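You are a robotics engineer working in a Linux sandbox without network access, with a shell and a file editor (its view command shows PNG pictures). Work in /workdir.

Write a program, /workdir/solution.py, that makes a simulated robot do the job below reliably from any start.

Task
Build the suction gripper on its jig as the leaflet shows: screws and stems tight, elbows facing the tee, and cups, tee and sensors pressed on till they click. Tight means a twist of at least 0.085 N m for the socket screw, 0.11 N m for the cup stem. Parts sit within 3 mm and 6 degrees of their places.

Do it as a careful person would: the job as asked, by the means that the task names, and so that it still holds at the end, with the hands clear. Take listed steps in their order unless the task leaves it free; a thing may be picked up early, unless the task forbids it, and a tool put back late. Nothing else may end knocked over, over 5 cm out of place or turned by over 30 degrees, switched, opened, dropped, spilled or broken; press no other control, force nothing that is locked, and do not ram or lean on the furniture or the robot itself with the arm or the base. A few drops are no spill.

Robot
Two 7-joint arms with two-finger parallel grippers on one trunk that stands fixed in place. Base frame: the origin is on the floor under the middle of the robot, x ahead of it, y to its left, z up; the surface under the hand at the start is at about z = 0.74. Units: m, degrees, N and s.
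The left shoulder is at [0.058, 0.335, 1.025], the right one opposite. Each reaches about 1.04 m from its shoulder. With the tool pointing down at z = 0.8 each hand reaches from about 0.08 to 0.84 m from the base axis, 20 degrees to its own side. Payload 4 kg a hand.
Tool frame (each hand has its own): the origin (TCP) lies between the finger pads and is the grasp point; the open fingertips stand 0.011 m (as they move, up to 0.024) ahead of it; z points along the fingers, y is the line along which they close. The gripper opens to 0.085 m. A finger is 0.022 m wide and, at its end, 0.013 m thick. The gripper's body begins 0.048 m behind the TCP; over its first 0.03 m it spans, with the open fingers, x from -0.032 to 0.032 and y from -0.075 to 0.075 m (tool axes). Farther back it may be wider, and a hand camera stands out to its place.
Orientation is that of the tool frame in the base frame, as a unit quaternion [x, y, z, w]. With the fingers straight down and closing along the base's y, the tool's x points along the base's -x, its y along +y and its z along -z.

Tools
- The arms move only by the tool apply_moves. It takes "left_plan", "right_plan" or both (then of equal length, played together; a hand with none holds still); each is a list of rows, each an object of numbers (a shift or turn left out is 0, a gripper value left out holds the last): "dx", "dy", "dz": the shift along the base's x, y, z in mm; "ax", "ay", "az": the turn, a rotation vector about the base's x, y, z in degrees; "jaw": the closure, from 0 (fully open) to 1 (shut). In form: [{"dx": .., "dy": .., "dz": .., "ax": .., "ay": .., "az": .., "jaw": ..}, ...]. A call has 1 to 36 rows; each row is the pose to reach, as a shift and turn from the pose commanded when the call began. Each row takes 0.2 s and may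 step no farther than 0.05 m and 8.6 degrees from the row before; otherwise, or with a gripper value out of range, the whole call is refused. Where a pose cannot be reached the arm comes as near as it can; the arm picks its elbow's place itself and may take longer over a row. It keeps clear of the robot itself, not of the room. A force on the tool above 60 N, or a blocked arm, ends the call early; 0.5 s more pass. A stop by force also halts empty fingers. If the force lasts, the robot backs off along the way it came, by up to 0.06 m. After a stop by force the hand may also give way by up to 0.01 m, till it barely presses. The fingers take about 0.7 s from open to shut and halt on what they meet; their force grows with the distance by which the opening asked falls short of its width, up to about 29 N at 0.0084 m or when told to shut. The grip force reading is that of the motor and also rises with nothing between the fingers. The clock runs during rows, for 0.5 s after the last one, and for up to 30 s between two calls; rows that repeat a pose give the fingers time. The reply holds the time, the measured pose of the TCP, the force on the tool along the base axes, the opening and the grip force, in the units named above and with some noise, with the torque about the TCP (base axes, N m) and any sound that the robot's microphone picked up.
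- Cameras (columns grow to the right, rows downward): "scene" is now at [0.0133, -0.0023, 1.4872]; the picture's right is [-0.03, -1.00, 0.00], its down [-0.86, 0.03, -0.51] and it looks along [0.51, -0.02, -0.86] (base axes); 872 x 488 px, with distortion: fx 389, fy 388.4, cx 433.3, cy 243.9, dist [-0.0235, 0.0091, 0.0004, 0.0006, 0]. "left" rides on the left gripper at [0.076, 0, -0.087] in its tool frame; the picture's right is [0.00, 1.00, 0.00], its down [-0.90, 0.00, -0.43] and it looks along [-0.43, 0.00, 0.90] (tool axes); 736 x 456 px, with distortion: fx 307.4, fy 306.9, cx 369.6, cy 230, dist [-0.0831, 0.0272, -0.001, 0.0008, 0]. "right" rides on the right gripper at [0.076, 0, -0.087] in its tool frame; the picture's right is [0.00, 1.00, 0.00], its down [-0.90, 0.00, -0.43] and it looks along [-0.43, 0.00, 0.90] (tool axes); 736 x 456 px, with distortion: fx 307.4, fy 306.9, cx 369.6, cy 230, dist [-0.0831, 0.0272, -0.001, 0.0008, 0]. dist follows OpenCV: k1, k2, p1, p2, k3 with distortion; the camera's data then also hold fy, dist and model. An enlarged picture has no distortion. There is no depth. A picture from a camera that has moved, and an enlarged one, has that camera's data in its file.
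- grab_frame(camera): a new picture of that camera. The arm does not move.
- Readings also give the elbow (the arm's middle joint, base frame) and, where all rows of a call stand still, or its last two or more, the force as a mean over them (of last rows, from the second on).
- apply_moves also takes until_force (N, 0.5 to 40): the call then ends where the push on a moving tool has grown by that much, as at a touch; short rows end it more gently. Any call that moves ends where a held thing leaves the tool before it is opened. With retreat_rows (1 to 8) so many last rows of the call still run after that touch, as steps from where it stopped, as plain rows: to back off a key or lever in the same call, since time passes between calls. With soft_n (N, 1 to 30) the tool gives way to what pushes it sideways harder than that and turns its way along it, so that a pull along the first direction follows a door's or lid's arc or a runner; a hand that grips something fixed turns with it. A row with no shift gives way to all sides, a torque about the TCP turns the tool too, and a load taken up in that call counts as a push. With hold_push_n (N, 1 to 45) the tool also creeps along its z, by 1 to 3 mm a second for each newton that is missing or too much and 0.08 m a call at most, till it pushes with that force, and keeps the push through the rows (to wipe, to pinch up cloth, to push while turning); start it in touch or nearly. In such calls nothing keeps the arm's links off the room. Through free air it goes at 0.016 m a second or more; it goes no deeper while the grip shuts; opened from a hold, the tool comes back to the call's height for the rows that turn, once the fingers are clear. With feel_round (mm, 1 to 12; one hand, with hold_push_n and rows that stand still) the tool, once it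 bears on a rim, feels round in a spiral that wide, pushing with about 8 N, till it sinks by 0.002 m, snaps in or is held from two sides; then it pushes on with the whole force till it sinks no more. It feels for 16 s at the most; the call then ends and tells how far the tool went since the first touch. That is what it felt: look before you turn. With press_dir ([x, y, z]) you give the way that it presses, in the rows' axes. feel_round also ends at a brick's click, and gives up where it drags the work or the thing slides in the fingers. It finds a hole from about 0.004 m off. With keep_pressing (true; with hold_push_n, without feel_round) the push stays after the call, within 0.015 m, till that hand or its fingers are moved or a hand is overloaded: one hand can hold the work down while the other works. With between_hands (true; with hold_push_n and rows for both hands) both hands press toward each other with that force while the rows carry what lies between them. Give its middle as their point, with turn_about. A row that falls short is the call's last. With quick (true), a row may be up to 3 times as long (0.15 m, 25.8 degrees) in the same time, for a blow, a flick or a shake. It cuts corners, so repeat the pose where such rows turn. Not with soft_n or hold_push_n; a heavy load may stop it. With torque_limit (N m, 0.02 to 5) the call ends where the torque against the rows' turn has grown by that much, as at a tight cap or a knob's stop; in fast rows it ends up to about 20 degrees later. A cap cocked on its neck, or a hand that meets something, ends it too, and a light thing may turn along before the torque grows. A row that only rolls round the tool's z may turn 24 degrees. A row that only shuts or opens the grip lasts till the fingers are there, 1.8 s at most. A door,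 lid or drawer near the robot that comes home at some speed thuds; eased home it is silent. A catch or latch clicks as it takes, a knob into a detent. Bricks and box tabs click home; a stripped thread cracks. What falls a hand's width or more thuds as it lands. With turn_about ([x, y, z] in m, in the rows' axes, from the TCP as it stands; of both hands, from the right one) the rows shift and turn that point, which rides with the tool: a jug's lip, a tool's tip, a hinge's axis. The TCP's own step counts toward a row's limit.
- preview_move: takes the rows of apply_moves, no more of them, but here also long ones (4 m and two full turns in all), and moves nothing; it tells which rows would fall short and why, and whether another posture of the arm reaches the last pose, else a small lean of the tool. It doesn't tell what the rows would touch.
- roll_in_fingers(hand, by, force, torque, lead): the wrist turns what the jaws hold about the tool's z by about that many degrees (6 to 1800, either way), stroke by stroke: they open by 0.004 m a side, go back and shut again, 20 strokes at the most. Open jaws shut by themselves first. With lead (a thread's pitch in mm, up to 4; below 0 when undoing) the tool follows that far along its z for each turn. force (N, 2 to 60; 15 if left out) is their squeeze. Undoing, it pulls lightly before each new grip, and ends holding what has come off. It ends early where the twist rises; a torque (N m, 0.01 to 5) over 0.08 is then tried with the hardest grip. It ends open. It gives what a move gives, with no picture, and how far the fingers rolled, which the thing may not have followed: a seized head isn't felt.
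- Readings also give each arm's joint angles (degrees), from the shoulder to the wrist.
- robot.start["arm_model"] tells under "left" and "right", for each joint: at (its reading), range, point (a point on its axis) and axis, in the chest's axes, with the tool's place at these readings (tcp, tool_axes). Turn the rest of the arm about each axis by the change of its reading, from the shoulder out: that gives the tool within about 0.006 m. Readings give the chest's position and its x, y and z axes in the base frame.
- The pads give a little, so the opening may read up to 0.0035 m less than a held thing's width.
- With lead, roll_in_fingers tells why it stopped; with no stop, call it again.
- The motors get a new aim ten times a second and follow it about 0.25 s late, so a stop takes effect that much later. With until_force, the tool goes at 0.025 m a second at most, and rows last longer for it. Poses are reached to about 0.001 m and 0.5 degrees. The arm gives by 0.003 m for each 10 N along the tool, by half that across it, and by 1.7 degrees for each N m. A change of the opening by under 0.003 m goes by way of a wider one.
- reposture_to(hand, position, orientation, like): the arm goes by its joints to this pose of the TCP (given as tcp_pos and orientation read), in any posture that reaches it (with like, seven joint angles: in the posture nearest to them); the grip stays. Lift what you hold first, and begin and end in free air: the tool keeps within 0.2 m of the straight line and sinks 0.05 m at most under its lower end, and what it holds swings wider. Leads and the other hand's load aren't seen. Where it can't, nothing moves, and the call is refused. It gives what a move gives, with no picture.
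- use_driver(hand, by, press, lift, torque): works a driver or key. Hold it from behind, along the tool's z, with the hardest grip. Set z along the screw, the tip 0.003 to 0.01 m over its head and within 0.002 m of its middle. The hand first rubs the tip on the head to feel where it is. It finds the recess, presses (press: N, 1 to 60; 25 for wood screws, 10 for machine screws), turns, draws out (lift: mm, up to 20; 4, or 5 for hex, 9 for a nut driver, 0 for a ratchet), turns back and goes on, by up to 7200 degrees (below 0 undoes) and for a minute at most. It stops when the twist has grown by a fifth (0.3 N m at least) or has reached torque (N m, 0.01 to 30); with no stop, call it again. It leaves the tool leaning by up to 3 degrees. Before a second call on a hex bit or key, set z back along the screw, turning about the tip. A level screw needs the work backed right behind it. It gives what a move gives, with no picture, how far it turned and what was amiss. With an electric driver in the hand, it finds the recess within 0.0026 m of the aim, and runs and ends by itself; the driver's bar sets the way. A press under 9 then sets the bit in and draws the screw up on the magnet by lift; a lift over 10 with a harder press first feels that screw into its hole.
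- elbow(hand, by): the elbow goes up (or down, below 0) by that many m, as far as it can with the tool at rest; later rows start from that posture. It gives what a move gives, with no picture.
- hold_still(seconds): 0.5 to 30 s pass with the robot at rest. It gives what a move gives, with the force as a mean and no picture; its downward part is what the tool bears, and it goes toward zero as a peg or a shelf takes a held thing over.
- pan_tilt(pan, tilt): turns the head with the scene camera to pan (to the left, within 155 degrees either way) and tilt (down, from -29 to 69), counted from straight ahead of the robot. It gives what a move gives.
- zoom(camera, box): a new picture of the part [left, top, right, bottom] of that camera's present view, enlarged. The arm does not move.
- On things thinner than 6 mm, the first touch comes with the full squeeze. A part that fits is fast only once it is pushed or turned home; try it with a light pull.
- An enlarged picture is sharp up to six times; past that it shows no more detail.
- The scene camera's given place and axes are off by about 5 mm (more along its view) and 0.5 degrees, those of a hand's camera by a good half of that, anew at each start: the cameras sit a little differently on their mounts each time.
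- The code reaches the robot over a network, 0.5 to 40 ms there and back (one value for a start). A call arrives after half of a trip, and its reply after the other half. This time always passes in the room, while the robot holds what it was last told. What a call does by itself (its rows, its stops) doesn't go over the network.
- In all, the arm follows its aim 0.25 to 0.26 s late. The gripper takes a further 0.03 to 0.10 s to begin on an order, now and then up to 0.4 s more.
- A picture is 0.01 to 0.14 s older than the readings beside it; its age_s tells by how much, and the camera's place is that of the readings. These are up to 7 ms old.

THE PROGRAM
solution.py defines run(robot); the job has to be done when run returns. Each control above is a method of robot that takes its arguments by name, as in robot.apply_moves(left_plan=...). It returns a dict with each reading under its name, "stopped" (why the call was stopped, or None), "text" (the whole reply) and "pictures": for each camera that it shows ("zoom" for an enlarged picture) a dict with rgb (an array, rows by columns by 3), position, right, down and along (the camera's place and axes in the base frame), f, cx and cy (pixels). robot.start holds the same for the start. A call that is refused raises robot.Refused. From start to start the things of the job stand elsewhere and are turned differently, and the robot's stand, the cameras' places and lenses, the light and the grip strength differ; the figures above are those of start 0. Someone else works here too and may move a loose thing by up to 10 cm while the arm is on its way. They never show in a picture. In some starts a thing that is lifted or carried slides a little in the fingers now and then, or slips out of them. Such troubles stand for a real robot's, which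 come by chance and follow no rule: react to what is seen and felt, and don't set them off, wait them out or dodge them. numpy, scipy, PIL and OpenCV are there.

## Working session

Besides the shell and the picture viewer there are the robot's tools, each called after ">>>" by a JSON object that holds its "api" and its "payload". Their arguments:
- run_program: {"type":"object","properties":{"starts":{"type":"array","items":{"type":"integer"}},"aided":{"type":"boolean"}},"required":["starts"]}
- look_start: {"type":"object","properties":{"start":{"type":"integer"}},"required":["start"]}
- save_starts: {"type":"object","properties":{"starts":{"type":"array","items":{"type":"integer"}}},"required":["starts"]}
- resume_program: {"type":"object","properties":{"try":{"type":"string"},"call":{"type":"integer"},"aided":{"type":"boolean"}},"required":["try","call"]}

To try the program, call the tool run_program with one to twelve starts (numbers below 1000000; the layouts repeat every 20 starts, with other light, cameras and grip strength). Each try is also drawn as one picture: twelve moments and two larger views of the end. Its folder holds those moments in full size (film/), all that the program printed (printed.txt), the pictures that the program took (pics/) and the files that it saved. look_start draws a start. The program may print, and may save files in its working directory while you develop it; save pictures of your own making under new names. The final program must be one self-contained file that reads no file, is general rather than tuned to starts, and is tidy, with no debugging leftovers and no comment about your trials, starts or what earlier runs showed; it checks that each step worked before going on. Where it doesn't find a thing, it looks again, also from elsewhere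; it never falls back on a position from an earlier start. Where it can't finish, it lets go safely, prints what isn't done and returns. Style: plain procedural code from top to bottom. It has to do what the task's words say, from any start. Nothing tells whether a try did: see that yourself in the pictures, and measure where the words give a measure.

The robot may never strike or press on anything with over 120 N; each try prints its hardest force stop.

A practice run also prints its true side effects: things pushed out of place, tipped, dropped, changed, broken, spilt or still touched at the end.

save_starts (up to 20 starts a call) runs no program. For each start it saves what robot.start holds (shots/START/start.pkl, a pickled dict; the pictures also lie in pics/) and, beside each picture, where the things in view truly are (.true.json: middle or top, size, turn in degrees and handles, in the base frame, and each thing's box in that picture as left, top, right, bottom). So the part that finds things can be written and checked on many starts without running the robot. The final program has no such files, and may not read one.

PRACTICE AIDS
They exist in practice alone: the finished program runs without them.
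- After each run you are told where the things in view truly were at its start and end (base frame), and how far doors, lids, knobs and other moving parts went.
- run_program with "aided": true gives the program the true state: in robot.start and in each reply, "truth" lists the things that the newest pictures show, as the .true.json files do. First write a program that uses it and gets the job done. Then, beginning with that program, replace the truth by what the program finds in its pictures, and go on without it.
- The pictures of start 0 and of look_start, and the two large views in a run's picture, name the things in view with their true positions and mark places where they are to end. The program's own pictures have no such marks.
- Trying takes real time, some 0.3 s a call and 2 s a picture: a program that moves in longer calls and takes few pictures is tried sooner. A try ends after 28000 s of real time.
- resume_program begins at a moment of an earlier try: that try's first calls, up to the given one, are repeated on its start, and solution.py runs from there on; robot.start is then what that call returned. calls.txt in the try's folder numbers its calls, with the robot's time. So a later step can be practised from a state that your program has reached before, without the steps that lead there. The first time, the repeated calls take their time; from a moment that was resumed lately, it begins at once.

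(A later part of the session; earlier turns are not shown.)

```bash
cd /workdir; cp dev/solution_037.py solution.py; grep -E "< rundown|< ended|< again" runs/038_start{49,56,71}/out.txt | cut -c1-200; awk '$1>270 && $1<360' runs/038_start103/out.txt | cut -c1-220 | head -80; ls runs/038_start103; cat dev/hooks.py
```

```text
runs/038_start49/out.txt: 286.3  < rundown screw 1 TRUE [-1.6, 0.3, 0.0] y-86.0 t0
runs/038_start49/out.txt: 338.7  < ended screw 1 TRUE [-1.6, 0.3, 0.0] y64.0 t0
runs/038_start49/out.txt: 349.6  < again screw 1 True TRUE [-1.6, 0.3, 0.0] y63.0 t0
runs/038_start49/out.txt: 361.8  < again screw 1 True TRUE [-1.6, 0.3, 0.0] y62.0 t0
runs/038_start49/out.txt: 373.9  < again screw 1 True TRUE [-1.6, 0.3, 0.0] y60.0 t0
runs/038_start49/out.txt: 479.3  < rundown screw 2 TRUE [0.1, -1.0, 0.0] y-87.0 t0
runs/038_start49/out.txt: 522.4  < ended screw 2 TRUE [1.1, -1.0, 0.0] y64.0 t0
runs/038_start49/out.txt: 532.6  < again screw 2 True TRUE [1.1, -1.0, 0.0] y62.0 t0
runs/038_start49/out.txt: 543.4  < again screw 2 True TRUE [1.1, -1.0, 0.0] y59.0 t0
runs/038_start49/out.txt: 554.4  < again screw 2 True TRUE [1.1, -1.0, 0.0] y59.0 t0
runs/038_start56/out.txt: 323.8  < rundown screw 1 TRUE [0.8, -0.9, 0.0] y-23.0 t0
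runs/038_start56/out.txt: 332.6  < ended screw 1 TRUE [-0.2, -0.9, 0.0] y-26.0 t0
runs/038_start56/out.txt: 340.8  < again screw 1 True TRUE [-0.2, -0.9, 0.0] y-29.0 t0
runs/038_start56/out.txt: 348.4  < again screw 1 True TRUE [-0.2, -0.9, 0.0] y-30.0 t0
runs/038_start56/out.txt: 356.9  < again screw 1 True TRUE [-0.2, -0.9, 0.0] y-30.0 t0
runs/038_start56/out.txt: 479.2  < rundown screw 2 TRUE [-0.0, -0.2, 0.0] y4.0 t0
runs/038_start56/out.txt: 489.9  < ended screw 2 TRUE [-0.0, -0.2, 0.0] y0.0 t0
runs/038_start56/out.txt: 500.6  < again screw 2 True TRUE [-0.0, -0.2, 0.0] y-1.0 t0
runs/038_start56/out.txt: 512.0  < again screw 2 True TRUE [-0.0, -0.2, 0.0] y-1.0 t0
runs/038_start56/out.txt: 522.9  < again screw 2 True TRUE [1.0, -0.2, 0.0] y-2.0 t0
runs/038_start71/out.txt: 284.9  < rundown screw 1 TRUE [0.1, -0.3, 0.0] y87.0 t0
runs/038_start71/out.txt: 296.3  < ended screw 1 TRUE [-0.9, -0.3, 0.0] y75.0 t0
runs/038_start71/out.txt: 305.8  < again screw 1 True TRUE [-0.9, -0.3, 0.0] y74.0 t0
runs/038_start71/out.txt: 315.1  < again screw 1 True TRUE [-0.9, -0.3, 0.0] y74.0 t0
runs/038_start71/out.txt: 324.3  < again screw 1 True TRUE [-0.9, -0.3, 0.0] y73.0 t0
runs/038_start71/out.txt: 432.9  < rundown screw 2 TRUE [1.1, 0.1, 0.0] y61.0 t0
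runs/038_start71/out.txt: 444.0  < ended screw 2 TRUE [1.1, 0.1, 0.0] y56.0 t0
runs/038_start71/out.txt: 456.3  < again screw 2 True TRUE [1.1, 0.1, 0.0] y51.0 t0
runs/038_start71/out.txt: 475.2  < again screw 2 True TRUE [1.1, 0.1, 0.0] y50.0 t0
runs/038_start71/out.txt: 493.7  < again screw 2 True TRUE [1.1, 0.1, 0.0] y50.0 t0
 276.9  < run_down = None 
 276.9  < rundown screw 1 TRUE [-1.1, -0.5, 0.0] y-135.0 t0
 276.9  > tighten #126 left screw 1
 286.4   ! #131 left (510.3 25.6 855.4 y92.4 l179.5) F [-1.2, -0.5, 0.3] op 9.40 stopped in row 6 (left hand): the torque grew by the amount asked one 
 287.1   twist 0.01 yaw -90.00 op 9.40
 287.8   twist 0.06 yaw -92.35 op 9.40
 288.6   twist 0.08 yaw -94.62 op 9.40
 289.3   twist 0.10 yaw -97.13 op 9.40
 290.0   twist 0.12 yaw -99.66 op 9.40
 290.7   twist 0.16 yaw -101.93 op 9.40
 291.5   twist 0.15 yaw -104.38 op 9.40
 291.5  < tighten = True 
 293.3  < ended screw 1 TRUE [-1.1, -0.5, 0.0] y-176.0 t0
 293.3  > tighten #141 left screw 1
 319.1   ! #158 left (512.1 24.4 856.6 y97.7 l179.8) F [-0.2, -0.7, 1.0] op 10.20 stopped in row 5 (left hand): the torque grew by the amount asked one 
 319.8   twist 0.03 yaw -84.49 op 10.20
 320.6   twist 0.02 yaw -86.84 op 10.20
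 321.3   twist 0.05 yaw -89.35 op 10.20
 322.0   twist 0.06 yaw -91.94 op 10.20
 322.8   twist 0.11 yaw -94.46 op 10.20
 323.5   twist 0.05 yaw -96.89 op 10.20
 324.2   twist 0.09 yaw -99.33 op 9.50
 324.9   twist 0.07 yaw -101.77 op 9.50
 325.7   twist 0.05 yaw -104.29 op 9.50
 326.4   twist 0.01 yaw -107.09 op 9.50
 327.1   twist 0.02 yaw -109.79 op 9.50
 327.8   twist -0.04 yaw -111.92 op 9.60
 328.6   twist -0.07 yaw -114.65 op 9.60
 329.3   twist -0.03 yaw -116.91 op 8.80
 334.0   ! #176 left (511.4 26.8 855.8 y106.3 l179.8) F [-0.4, -0.6, -0.4] op 9.00 stopped in row 3 (left hand): the torque grew by the amount asked one 
 334.7   twist 0.13 yaw -75.87 op 8.90
 335.5   twist 0.21 yaw -78.55 op 9.50
 335.5  < tighten = True 
 337.3  < again screw 1 True TRUE [-1.1, -0.5, 0.0] y17.0 t0
 337.3  > tighten #181 left screw 1
 343.4   ! #186 left (512.1 26.3 855.9 y108.6 l179.6) F [1.7, -1.4, -0.3] op 8.30 stopped in row 3 (left hand): the torque grew by the amount asked one 
 344.2   twist 0.00 yaw -73.58 op 8.30
 344.9   twist 0.17 yaw -75.94 op 8.90
 344.9  < tighten = True 
 346.8  < again screw 1 True TRUE [-1.1, -0.5, 0.0] y17.0 t0
 346.8  > tighten #191 left screw 1
 352.9   ! #196 left (513.6 26.9 854.3 y108.8 l179.5) F [0.4, -0.7, -0.6] op 8.30 stopped in row 3 (left hand): the torque grew by the amount asked one 
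 353.6   twist 0.07 yaw -73.49 op 8.30
 354.3   twist 0.13 yaw -75.87 op 8.70
 355.1   twist 0.17 yaw -78.23 op 8.70
 355.1  < tighten = True 
 356.9  < again screw 1 True TRUE [-1.1, -0.5, 0.0] y15.0 t0
 358.6 < build_in = True 3s
 358.6 > build_in #204 screw 2
 358.6  < choose_grip screw 2 = [build in left (488.9 352.4 783.9 y132.7 l180.0) 9.60 14] 
calls.txt
film
film.png
out.txt
pics
pics.pkl
printed.txt
solution.py

# ---- dev hooks
import pickle,sys,time,traceback
OUT=open('out.txt','w',buffering=1); DEPTH=[0]; NPIC=[0]; CAP=[3000]; TAG=['']
def desc(T): return '(%.1f %.1f %.1f y%.1f l%.1f)'%(*T[:3,3],heading(T[:3,0]),lean(T))
def short(v):
    if isinstance(v,np.ndarray): return desc(v) if v.shape==(4,4) else str(np.round(v,1).tolist()) if v.size<8 else 'arr'
    if isinstance(v,(float,np.floating)): return '%.2f'%v
    if isinstance(v,dict): return 'pic%d'%v['n'] if 'n' in v else '.'
    if isinstance(v,(list,tuple)): return '['+' '.join(short(x) for x in v[:6])+']'
    return str(v)
def log(*a): print('%6.1f'%STATE.get('reading',{}).get('clock',0),' '*DEPTH[0]+' '.join(x if isinstance(x,str) else short(x) for x in a),file=OUT)
_photo=photo; _act=act; NCALL=[0]
def act(control,**kw):
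    r=_act(control,**kw); NCALL[0]+=1
    if r.get('clock',0)>CAP[0]: raise RuntimeError('dev time cap')
    if control=='zoom': STATE['raw']=camera_pose(r['pictures']['zoom'])
    if 'truth' in r and control in('zoom','grab_frame'): STATE['truth']=r['truth']
    for h in HANDS:
        if control!='zoom' and h+'_elbow' in r and (r[h+'_elbow'][2]<1.08 or TAG[1:]) and (kw.get('hand')==h or h+'_plan' in kw): log('ELBOW #%d'%NCALL[0],control,h,measured(h),reading(h,'elbow')*1000,reading(h,'joint angles').round())
    heard=[l for l in r['text'].splitlines() if 'heard' in l]
    if control!='zoom' and (r['stopped'] or heard or 'hold_push_n' in kw):
        h=kw.get('hand') or ('left' if 'left_plan' in kw else 'right')
        log('! #%d'%NCALL[0],h,measured(h),'F',reading(h,'wrist_force'),'op',opening(h),*heard,str(r['stopped'] or '').replace('the force on the tool changed by as much as was asked','force').replace('; the commanded pose is now the measured','')[:110],str({k:round(float(v),1) for k,v in kw.items() if k in('hold_push_n','feel_round')} or ''))
    return r
def photo(camera,point=None,span=None):
    p=_photo(camera,point,span)
    q={k:v for k,v in p.items() if k!='rgb'}; q['png']=cv2.imencode('.jpg',p['rgb'],[cv2.IMWRITE_JPEG_QUALITY,97])[1]
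    q.update(raw=STATE['raw'],tag=TAG[0] or sys._getframe(1).f_code.co_name,point=point,truth=STATE.get('truth'),reading={k:v for k,v in STATE['reading'].items() if k not in('pictures','truth','text')},mount=MOUNTS[camera].copy(),scene_mount=MOUNTS['scene'].copy(),
      things=dict(THINGS),load=dict(LOAD),built=list(BUILT),assembly=STATE.get('assembly'),n=NPIC[0],call=NCALL[0])
    with open('pics.pkl','ab') as f: pickle.dump(q,f)
    p['n']=NPIC[0]; NPIC[0]+=1
    return p
def truth_near(name,point):
    word={'dowel':'pin'}.get(kind_of(name),kind_of(name))
    c=[t for t in STATE.get('truth') or [] if t['name'].endswith(word)]
    if not c: return ''
    t=min(c,key=lambda t:norm(np.array(t['centre'])*1000-point))
    return 'TRUE %s y%s t%s'%(short(np.array(t['centre'])*1000-point),t['yaw'],t['tilt'])
def traced(fname,enter=True,after=None):
    f=globals()[fname]
    def g(*a,**k):
        if enter: log('>',fname,'#%d'%NCALL[0],*a)
        DEPTH[0]+=1; t=time.process_time()
        try: r=f(*a,**k)
        finally: DEPTH[0]-=1
        t=time.process_time()-t
        log("<",fname,*(() if enter else a[:1] if fname=="choose_grip" else a[:3]),'=',r,*(after(r,*a) if after else ()),'%.0fs'%t if t>2 else '')
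        return r
    globals()[fname]=g
def _mid(name,T): return carried(T,middle(SHAPES[kind_of(name)]))
def _where(name): return (THINGS[name],truth_near(name,BODIES[name]['centre'])) if name in THINGS else ()
for n in 'survey build_in search push_out hand_over set_down insert tighten run_down'.split(): traced(n)
_screw_home=screw_home
def screw_home(h,n):
    r=_screw_home(h,n)
    if 'truth' in STATE['robot'].start:
        withdraw(h,28 if 'stem' in n else 18,20); view_of(h,n); log('< ended',n,truth_near(n,_mid(n,seat_of(n))))
    return r
for n in 'calibrate find_fixture measure_fixture choose_grip pick carry is_fast start_thread press_till_click inspect sight_assembly askew pinch'.split(): traced(n,False)
traced('look',False,lambda r,h,n:_where(n)); traced('examine',True,lambda r,n,p,*a:(truth_near(n,p if r[1] is None else _mid(n,r[1])),)); traced('way_out',False)
traced('find_loose_part',False,lambda r,n,p:_where(n))
traced('measure_load',False,lambda r,p:(LOAD['pose'],'prior',LOAD['prior'],truth_near(LOAD['name'],_mid(LOAD['name'],load_pose()))))
traced('seen_on_assembly',False,lambda r,p,n:('seat',seat_of(n),truth_near(n,_mid(n,seat_of(n)))))
traced('push_down',False,lambda r,*a:('foot',load_pose()))
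_twist=twist
def twist(h,a):
    r=_twist(h,a); log('twist',r,'yaw',tool_yaw(tool(h)),'op',opening(h)); return r
_fitted=fitted; _best=best_match; _spots=spots
def fitted(pictures,*a,**k):
    r=_fitted(pictures,*a,**k)
    who=sys._getframe(1).f_code.co_name
    if who not in('fitted_part','matched'): log('  fit',who,pictures,'share',r[1])
    return r
def best_match(*a,**k):
    r=_best(*a,**k); who=sys._getframe(1).f_code.co_name
    if who in('seen_on_assembly',): log('  fit match',who,r[1])
    return r
def spots(kind,pictures,*a,**k):
    r=_spots(kind,pictures,*a,**k)
    log('  spots',pictures,*[str(x.round().astype(int).tolist()) for x in r]); return r
_matched=matched
def matched(p,*a):
    r=_matched(p,*a); log('  fit matched',p,r[0],r[1]); return r
```

```bash
cd /workdir; cat src/d_arms.py
```

```text
# ---------------------------------------------------------------- the arms

HANDS = ("left", "right")
SIDE = dict(left=1, right=-1)
OTHER = dict(left="right", right="left")
WIDE = 85.0
TRAVEL = 965.0
AIMS = {}


def act(control, **arguments):
    reply = getattr(STATE["robot"], control)(**arguments)
    if "left_tcp_pos" in reply:
        STATE["reading"] = reply
    for line in reply["text"].splitlines():
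        if "heard" in line and ("snap" in line or "click" in line):
            STATE["clicked"] = True
    return reply


def clock():
    return STATE["reading"]["clock"]


def reading(hand, name):
    return np.array(STATE["reading"][f"{hand}_{name}"], float)


def measured(hand):
    result = pose(*reading(hand, "tcp_pos") * 1000)
    result[:3, :3] = Rotation.from_quat(reading(hand, "orientation")).as_matrix()
    return result


def note_aim(hand, aim=None, doubt=None):
    """Keeps track of the pose last commanded, which is more exact than a reading.

    After a stop it is only known from the readings; doubt is its variance in square mm.
    """
    now = measured(hand)
    if aim is None or norm(now[:3, 3] - aim[:3, 3]) > 5 or norm(turn_between(now, aim)) > 2:
        AIMS[hand] = now, 0.4
    else:
        doubt = AIMS[hand][1] if doubt is None else doubt
        gain = doubt / (doubt + 0.6)
        AIMS[hand] = nudged(aim, gain * (now[:3, 3] - aim[:3, 3])), doubt * (1 - gain)


def tool(hand):
    """The best estimate of the tool's pose."""
    aim, doubt = AIMS[hand]
    now = measured(hand)
    return nudged(now, (aim[:3, 3] - now[:3, 3]) * 0.4 / (doubt + 0.6))


def opening(hand):
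    return float(reading(hand, "opening")) * 1000


def downward(x, y, z, yaw):
    return pose(x, y, z, yaw, 180)


def tool_yaw(frame):
    return heading(frame[:3, 1]) - 90


def tip(width):
    """How far the fingertips stand ahead of the tool's origin at this opening."""
    return np.sqrt(57.15 ** 2 - (width / 2 - 5.9) ** 2) - 32.77


def rectangle(x, inner, outer, z):
    return np.array([[-x, inner, z], [x, inner, z], [x, outer, z], [-x, outer, z]], float)


@functools.lru_cache
def gripper(width):
    """The hand as a shape in its tool frame."""
    inner, end = width / 2, tip(width)
    finger = joined(box(-11, 11, inner, inner + 14, end - 8, end),
                    prism(rectangle(11, inner, inner + 36, end - 32), rectangle(11, inner, inner + 14, end - 8)),
                    prism(rectangle(20, inner, 79, -35), rectangle(20, inner, inner + 36, max(end - 31, -34))),
                    box(-20, 20, inner, 79, -48, -35))
    return joined(finger, placed(finger, pose(yaw=180)), box(-38, 38, -76, 76, -140, -48),
                  box(-55, -38, -40, 40, -140, -55), box(38, 100, -22, 22, -140, -82),
                  box(-55, 55, -55, 55, -250, -140), box(-75, 75, -75, 75, -380, -250))


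def fingers(width):
    """The two fingers alone, which is all of the hand that can hide things from its camera."""
    return dict(NOTHING, planes=gripper(round(width, 1))["planes"][:8])


def jaw(width):
    return float(np.clip((85.3 - width) / 85.7, 0, 1))


def posture(hand, goal, margin=8):
    """Joint angles for the pose, with a margin for the last joint, or None.

    The elbow is up, the arm off the trunk, and the wrist bent downward, as the elbow swings round where it straightens.
    """
    model = STATE["robot"].start["arm_model"][hand]
    joints = np.array(model["point"]) * 1000
    upper, fore = norm(joints[3] - joints[1]), norm(joints[5] - joints[3])
    shoulder = joints[1] + np.array(STATE["robot"].start["chest position"]) * 1000
    wrist = goal[:3, 3] - goal[:3, 2] * norm(np.array(model["tcp"]) * 1000 - joints[5])
    span, trunk = wrist - shoulder, 120 + 0.4 * max(-SIDE[hand] * wrist[1] - 100, 0)
    if wrist[0] < trunk or not abs(upper - fore) + 1 < norm(span) < upper + fore - 12:
        return None
    bend = 180 - np.degrees(np.arccos((upper ** 2 + fore ** 2 - span @ span) / (2 * upper * fore)))
    raised = np.degrees(np.arcsin(fore * np.sin(np.radians(bend)) / norm(span)))
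    limits = np.array(model["range"], float) + np.outer((4, 4, 4, 1, 4, 4, margin), (1, -1))
    limits[4], limits[5, 0] = (-100, 100), 12
    for swivel in (20, 35, 5, 50, -10):
        arm = Rotation.from_euler("ZYZ", [heading(span), angle_between(span, (0, 0, 1)), -SIDE[hand] * swivel],
                                  degrees=True) * Rotation.from_euler("y", -raised, degrees=True)
        rest = (arm * Rotation.from_euler("y", bend, degrees=True)).inv() * Rotation.from_matrix(goal[:3, :3])
        angles = np.r_[arm.as_euler("ZYZ", degrees=True), bend, rest.as_euler("ZYZ", degrees=True) + (0, 0, 180)]
        angles = wrapped(angles * (-SIDE[hand], 1, SIDE[hand], 1, SIDE[hand], 1, SIDE[hand]))
        if (angles > limits[:, 0]).all() and (angles < limits[:, 1]).all():
            return angles
    return None


def row(shift=(0, 0, 0), turn=(0, 0, 0), width=None):
    result = dict(zip(("dx", "dy", "dz", "ax", "ay", "az"), map(float, (*shift, *turn))))
    return result if width is None else dict(result, jaw=jaw(width))


def play(hand, rows, **options):
    reply = act("apply_moves", **{f"{hand}_plan": rows}, **options)
    last = [rows[-1][key] for key in ("dx", "dy", "dz", "ax", "ay", "az")]
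    if reply["stopped"] or {"hold_push_n", "turn_about"} & set(options):
        note_aim(hand)
    elif any(last):
        note_aim(hand, nudged(AIMS[hand][0], last[:3], last[3:]))
    return reply


def route(start, goal, step=40.0, spin=0.0):
    """The poses on the straight way to the goal. A wide spin tells which way round the tool is to roll."""
    spin = spin - turn_between(start @ pose(yaw=-spin), goal) @ goal[:3, 2] if abs(spin) > 90 else 0.0
    rest = turn_between(start @ pose(yaw=-spin), goal)
    shift = goal[:3, 3] - start[:3, 3]
    count = int(max(norm(shift) / step, (abs(spin) + norm(rest)) / 8.2)) + 1
    return [nudged(start @ pose(yaw=-spin * part), shift * part, rest * part)
            for part in np.arange(1, count + 1) / count]


def follow(hand, poses, width=None, **options):
    """Moves the tool through the poses till it is stopped or falls short, and gives the last reply."""
    poses = list(poses)
    while True:
        start, rows = AIMS[hand][0], []
        while poses and len(rows) < 36 and norm(turn_between(start, poses[0])) < 170:
            frame = poses.pop(0)
            rows.append(row(frame[:3, 3] - start[:3, 3], turn_between(start, frame), width))
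        reply = play(hand, rows, **options)
        if reply["stopped"] or not poses or not arrived(hand, frame, 5, 2):
            return reply


def glide(hand, *stations, width=None, step=40.0, **options):
    """Moves the tool straight from station to station."""
    poses = []
    for start, goal in zip((AIMS[hand][0], *stations), stations):
        poses += route(start, goal, step) + [goal] * ("until_force" not in options)
    return follow(hand, poses, width, **options)


def arrived(hand, goal, shift=3.0, turn=2.0):
    return norm(tool(hand)[:3, 3] - goal[:3, 3]) < shift and norm(turn_between(tool(hand), goal)) < turn


def swing(hand, goal):
    """Rises and goes through free air by the joints, which also brings the elbow back to its place."""
    angles = posture(hand, goal)
    rise(hand)
    if tool(hand)[2, 3] < TRAVEL - 40:
        return False
    try:
        act("reposture_to", hand=hand, position=(goal[:3, 3] / 1000).tolist(),
            orientation=Rotation.from_matrix(goal[:3, :3]).as_quat().tolist(),
            **({} if angles is None else dict(like=angles.tolist())))
        note_aim(hand, goal, 0.0)
    except STATE["robot"].Refused:
        glide(hand, goal)
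    return arrived(hand, goal, 30, 15)


def aloft(hand, frame):
    """The pose at the height for travel, drawn in toward the robot as far as the arm's reach demands."""
    frame = at_height(frame, max(TRAVEL, frame[2, 3]))
    inward = unit(np.array([60, 335 * SIDE[hand], frame[2, 3]]) - frame[:3, 3])
    nearer = (nudged(frame, inward * step) for step in range(0, 91, 15))
    return next((near for near in nearer if posture(hand, near, 0) is not None), frame)


def rise(hand):
    """Lifts the tool to the height for travel; if the arm is in its own way, then farther out and upright."""
    start = tool(hand)
    for goal in (start, downward(start[0, 3] + 40, *start[1:3, 3], tool_yaw(start))):
        if tool(hand)[2, 3] < TRAVEL - 10:
            glide(hand, aloft(hand, goal))


def park(hand):
    goal = downward(370, 450 * SIDE[hand], 980, 30 * SIDE[hand])
    if not arrived(hand, goal, 10, 10):
        swing(hand, goal)


def travel(hand, goal, width):
    """Brings the empty hand to a pose from above, with the other hand out of the way."""
    park(OTHER[hand])
    if swing(hand, aloft(hand, goal)):
        glide(hand, goal, width=width)
    return arrived(hand, goal)


def set_opening(hand, width):
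    """Opens or shuts the fingers; 0 gives the hardest grip."""
    play(hand, [row(width=width if width else -1)])
    return opening(hand)


# ---------------------------------------------------------------- the cameras

NOMINAL_MOUNT = pose(76, 0, -87, pitch=-25.52) @ pose(yaw=90)
MOUNTS = dict(left=NOMINAL_MOUNT, right=NOMINAL_MOUNT, scene=np.eye(4))
FINGER_MARKS = ((11, 1.52, -25, 11, 1.52, 4), (11, 6.55, -25, 11, 6.55, 4), (11, 1.5, -26.5, 11, 7, -26.5),
                (-11, 0, -20, -11, 0, 2), (-6, 0, 11, 6, 0, 11))


def camera_pose(data):
    result = np.eye(4)
    result[:3] = np.c_[data["right"], data["down"], data["along"], np.array(data["position"]) * 1000]
    return result


def photo(camera, point=None, span=None):
    """A picture without distortion; with a point, enlarged till it shows about span mm from top to bottom there."""
    lens = STATE["robot"].start["pictures"][camera]
    size = np.array(lens["rgb"].shape[1::-1], float)
    aim, half = size / 2, size / 2
    if point is not None:
        local = carried(inv(tool(camera) @ MOUNTS[camera] if camera in HANDS else camera_pose(lens)), point)
        aside = local[:2] / local[2]
        half = size / 2 * np.clip(span / local[2] * lens["f"] / size[1], 1 / 6, 1)
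        aim = aside * (1 + lens.get("dist", [0])[0] * min(aside @ aside, 1)) * lens["f"] + (lens["cx"], lens["cy"])
        aim = np.clip(aim, half, size - half)
    data = act("zoom", camera=camera, box=[*(aim - half).tolist(), *(aim + half).tolist()])["pictures"]["zoom"]
    picture = dict(rgb=np.asarray(data["rgb"]), f=data["f"], centre=np.array([data["cx"], data["cy"]]), source=camera,
                   hands={hand: measured(hand) for hand in HANDS})
    if camera not in HANDS:
        return dict(picture, camera=MOUNTS[camera] @ camera_pose(data))
    holder = camera_pose(data) @ inv(NOMINAL_MOUNT)
    holder = nudged(holder, (tool(camera)[:3, 3] - holder[:3, 3]) * 0.7, turn_between(holder, tool(camera)) / 2)
    return dict(picture, tool=holder, camera=holder @ MOUNTS[camera], opening=opening(camera))


def hiding(picture, point, without=(), radius=120):
    """What may stand in the way in this picture of the place."""
    near = others(point, radius, without)
    hand = picture["source"]
    return joined(near, placed(fingers(picture["opening"]), picture["tool"])) if hand in HANDS else near


def calibrate(hand):
    """Finds where the hand's camera really sits, from the edges of the open fingers in its pictures."""
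    inner = opening(hand) / 2
    marks = both(lambda s: lines((1, 0, -1), 1.0, *(((x0, s * (inner + y0), z0), (x1, s * (inner + y1), z1))
                 for x0, y0, z0, x1, y1, z1 in FINGER_MARKS)))
    lens = pose(*NOMINAL_MOUNT[:3, 3])
    marks = placed(marks, inv(lens))
    pictures = [dict(photo(hand, carried(tool(hand), (4, side * (inner + 3), -8)), 42), camera=NOMINAL_MOUNT)
                for side in (-1, 1)]
    shifts = np.vstack([grid(11, 0.8) + (0, 0, z) for z in np.arange(-14, 14.1, 0.8)])
    scores = sum(searched(picture, marks, [lens], shifts, 0.8) for picture in pictures)
    seen, share = fitted(pictures, marks, nudged(lens, shifts[scores.argmax()]), (4, 4, 4, 0.3, 0.3, 0.3),
                         reach=1.0, prior=lens)
    MOUNTS[hand] = lens @ inv(seen) @ NOMINAL_MOUNT
    return share
```

```bash
cd /workdir; cat dev/t41.py; echo ------; cat dev/t42.py; echo -----; sed -n '125,142p' runs/038_start103/calls.txt | cut -c1-400; grep -n "def close_on" -A22 src/*.py; grep -n "THREADS\b" src/b_parts.py; grep -n "^TABLE" src/*.py
```

```text
# screws: run_down time, time to first torque stop, tighten time, final angle
import sys,re,glob
for run in sorted(glob.glob('/workdir/runs/'+sys.argv[1]+'*')):
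    L=open(run+'/out.txt').read().splitlines(); y0=None; out=[]
    for l in L:
        try: t=float(l[:6])
        except ValueError: continue
        if '< measure_load' in l:
            m=re.search(r'TRUE .* y(\S+) t',l); y0=float(m.group(1)) if m else None
        if '< push_down' in l: foot=re.search(r'foot \(\S+ \S+ (\S+)',l).group(1)
        if '> run_down' in l: t0=t; stops=[]; tw=[]
        if '> tighten' in l: t1=t
        if 'torque grew' in l: stops.append(int(t-t1)); tw.append([])
        m=re.search(r'twist (\S+) yaw',l)
        if m and tw: tw[-1].append(int(float(m.group(1))*100))
        m=re.search(r'< ended (screw) .*TRUE \[(.*)\] y(\S+) t',l)
        if m and y0 is not None: print(run[-11:],'foot',foot,'rd %.0f'%(t1-t0),'stops',stops,'ang %d'%((y0-float(m.group(3)))%360),tw[-1][-5:])
------
import sys,re,glob
for run in sorted(glob.glob('/workdir/runs/0[23]*_start*')):
    try: L=open(run+'/out.txt').read().splitlines()
    except: continue
    y0=None
    for i,l in enumerate(L):
        try: t=float(l[:6])
        except ValueError: continue
        if '< measure_load' in l:
            m=re.search(r'TRUE .* y(\S+) t',l); y0=float(m.group(1)) if m else None
        if '< push_down' in l: foot=re.search(r'foot \(\S+ \S+ (\S+)',l).group(1)
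        if '> run_down' in l: t0=t; stops=[]; tw=[]
        if '> tighten' in l: t1=t
        if 'torque grew' in l and 't1' in dir(): stops.append(int(t-t1)); tw.append([])
        m=re.search(r'twist (\S+) yaw (\S+)',l)
        if m and tw: tw[-1].append((int(float(m.group(1))*100))); yaw=m.group(2)
        m=re.search(r'< ended (screw) (\d).*TRUE \[(.*)\] y(\S+) t',l)
        if m and y0 is not None and tw:
            ang=(y0-float(m.group(4)))%360
            if not 190<ang<225: print(run[-11:],m.group(2),'foot',foot,'rd %.0f'%(t1-t0),'stops',stops,'y0',y0,'end',m.group(4),'ang %d'%ang,'dz',m.group(3),tw[-1][-8:],yaw)
-----
125 276.9 s apply_moves
126 276.9 s zoom
127 278.2 s apply_moves
128 281.7 s apply_moves
129 282.8 s apply_moves
130 284.0 s apply_moves
131 286.4 s apply_moves
132 287.1 s apply_moves
133 287.8 s apply_moves
134 288.6 s apply_moves
135 289.3 s apply_moves
136 290.0 s apply_moves
137 290.7 s apply_moves
138 291.5 s apply_moves
139 292.4 s apply_moves
140 293.3 s apply_moves
141 293.3 s zoom
142 294.6 s apply_moves
src/g_handling.py:36:def close_on(hand, width, less=4):
src/g_handling.py-37-    """Shuts the fingers, and tells whether they met something of that width, or by so much less."""
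src/g_handling.py-38-    return max(width - less, 2.5) < set_opening(hand, 0) < width + 3
src/g_handling.py-39-
src/g_handling.py-40-
src/g_handling.py-41-def withdraw(hand, width, back=None):
src/g_handling.py-42-    """Opens the fingers and draws the tool back along its own axis."""
src/g_handling.py-43-    set_opening(hand, min(width, WIDE))
src/g_handling.py-44-    glide(hand, AIMS[hand][0] @ pose(z=-(back or (70 if lean(tool(hand)) < 170 else 35))))
src/g_handling.py-45-
src/g_handling.py-46-
src/g_handling.py-47-def pick(name, grip):
src/g_handling.py-48-    """Looks at the part and grips it. Tells whether it is between the fingers."""
src/g_handling.py-49-    hand, before = grip.hand, THINGS[name]
src/g_handling.py-50-    far, near = grip.pose @ pose(z=-70), grip.pose @ pose(z=-35)
src/g_handling.py-51-    if not travel(hand, far, grip.width + grip.spare):
src/g_handling.py-52-        return False
src/g_handling.py-53-    glide(hand, near)
src/g_handling.py-54-    if not look(hand, name):
src/g_handling.py-55-        forget(name)
src/g_handling.py-56-        glide(hand, far)
src/g_handling.py-57-        return False
src/g_handling.py-58-    goal = THINGS[name] @ inv(before) @ grip.pose
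79:THREADS = dict(screw=Thread(5.5, 6, 0.085), stem=Thread(3.7, 3, 0.11))
src/b_parts.py:87:TABLE = 740.0
```

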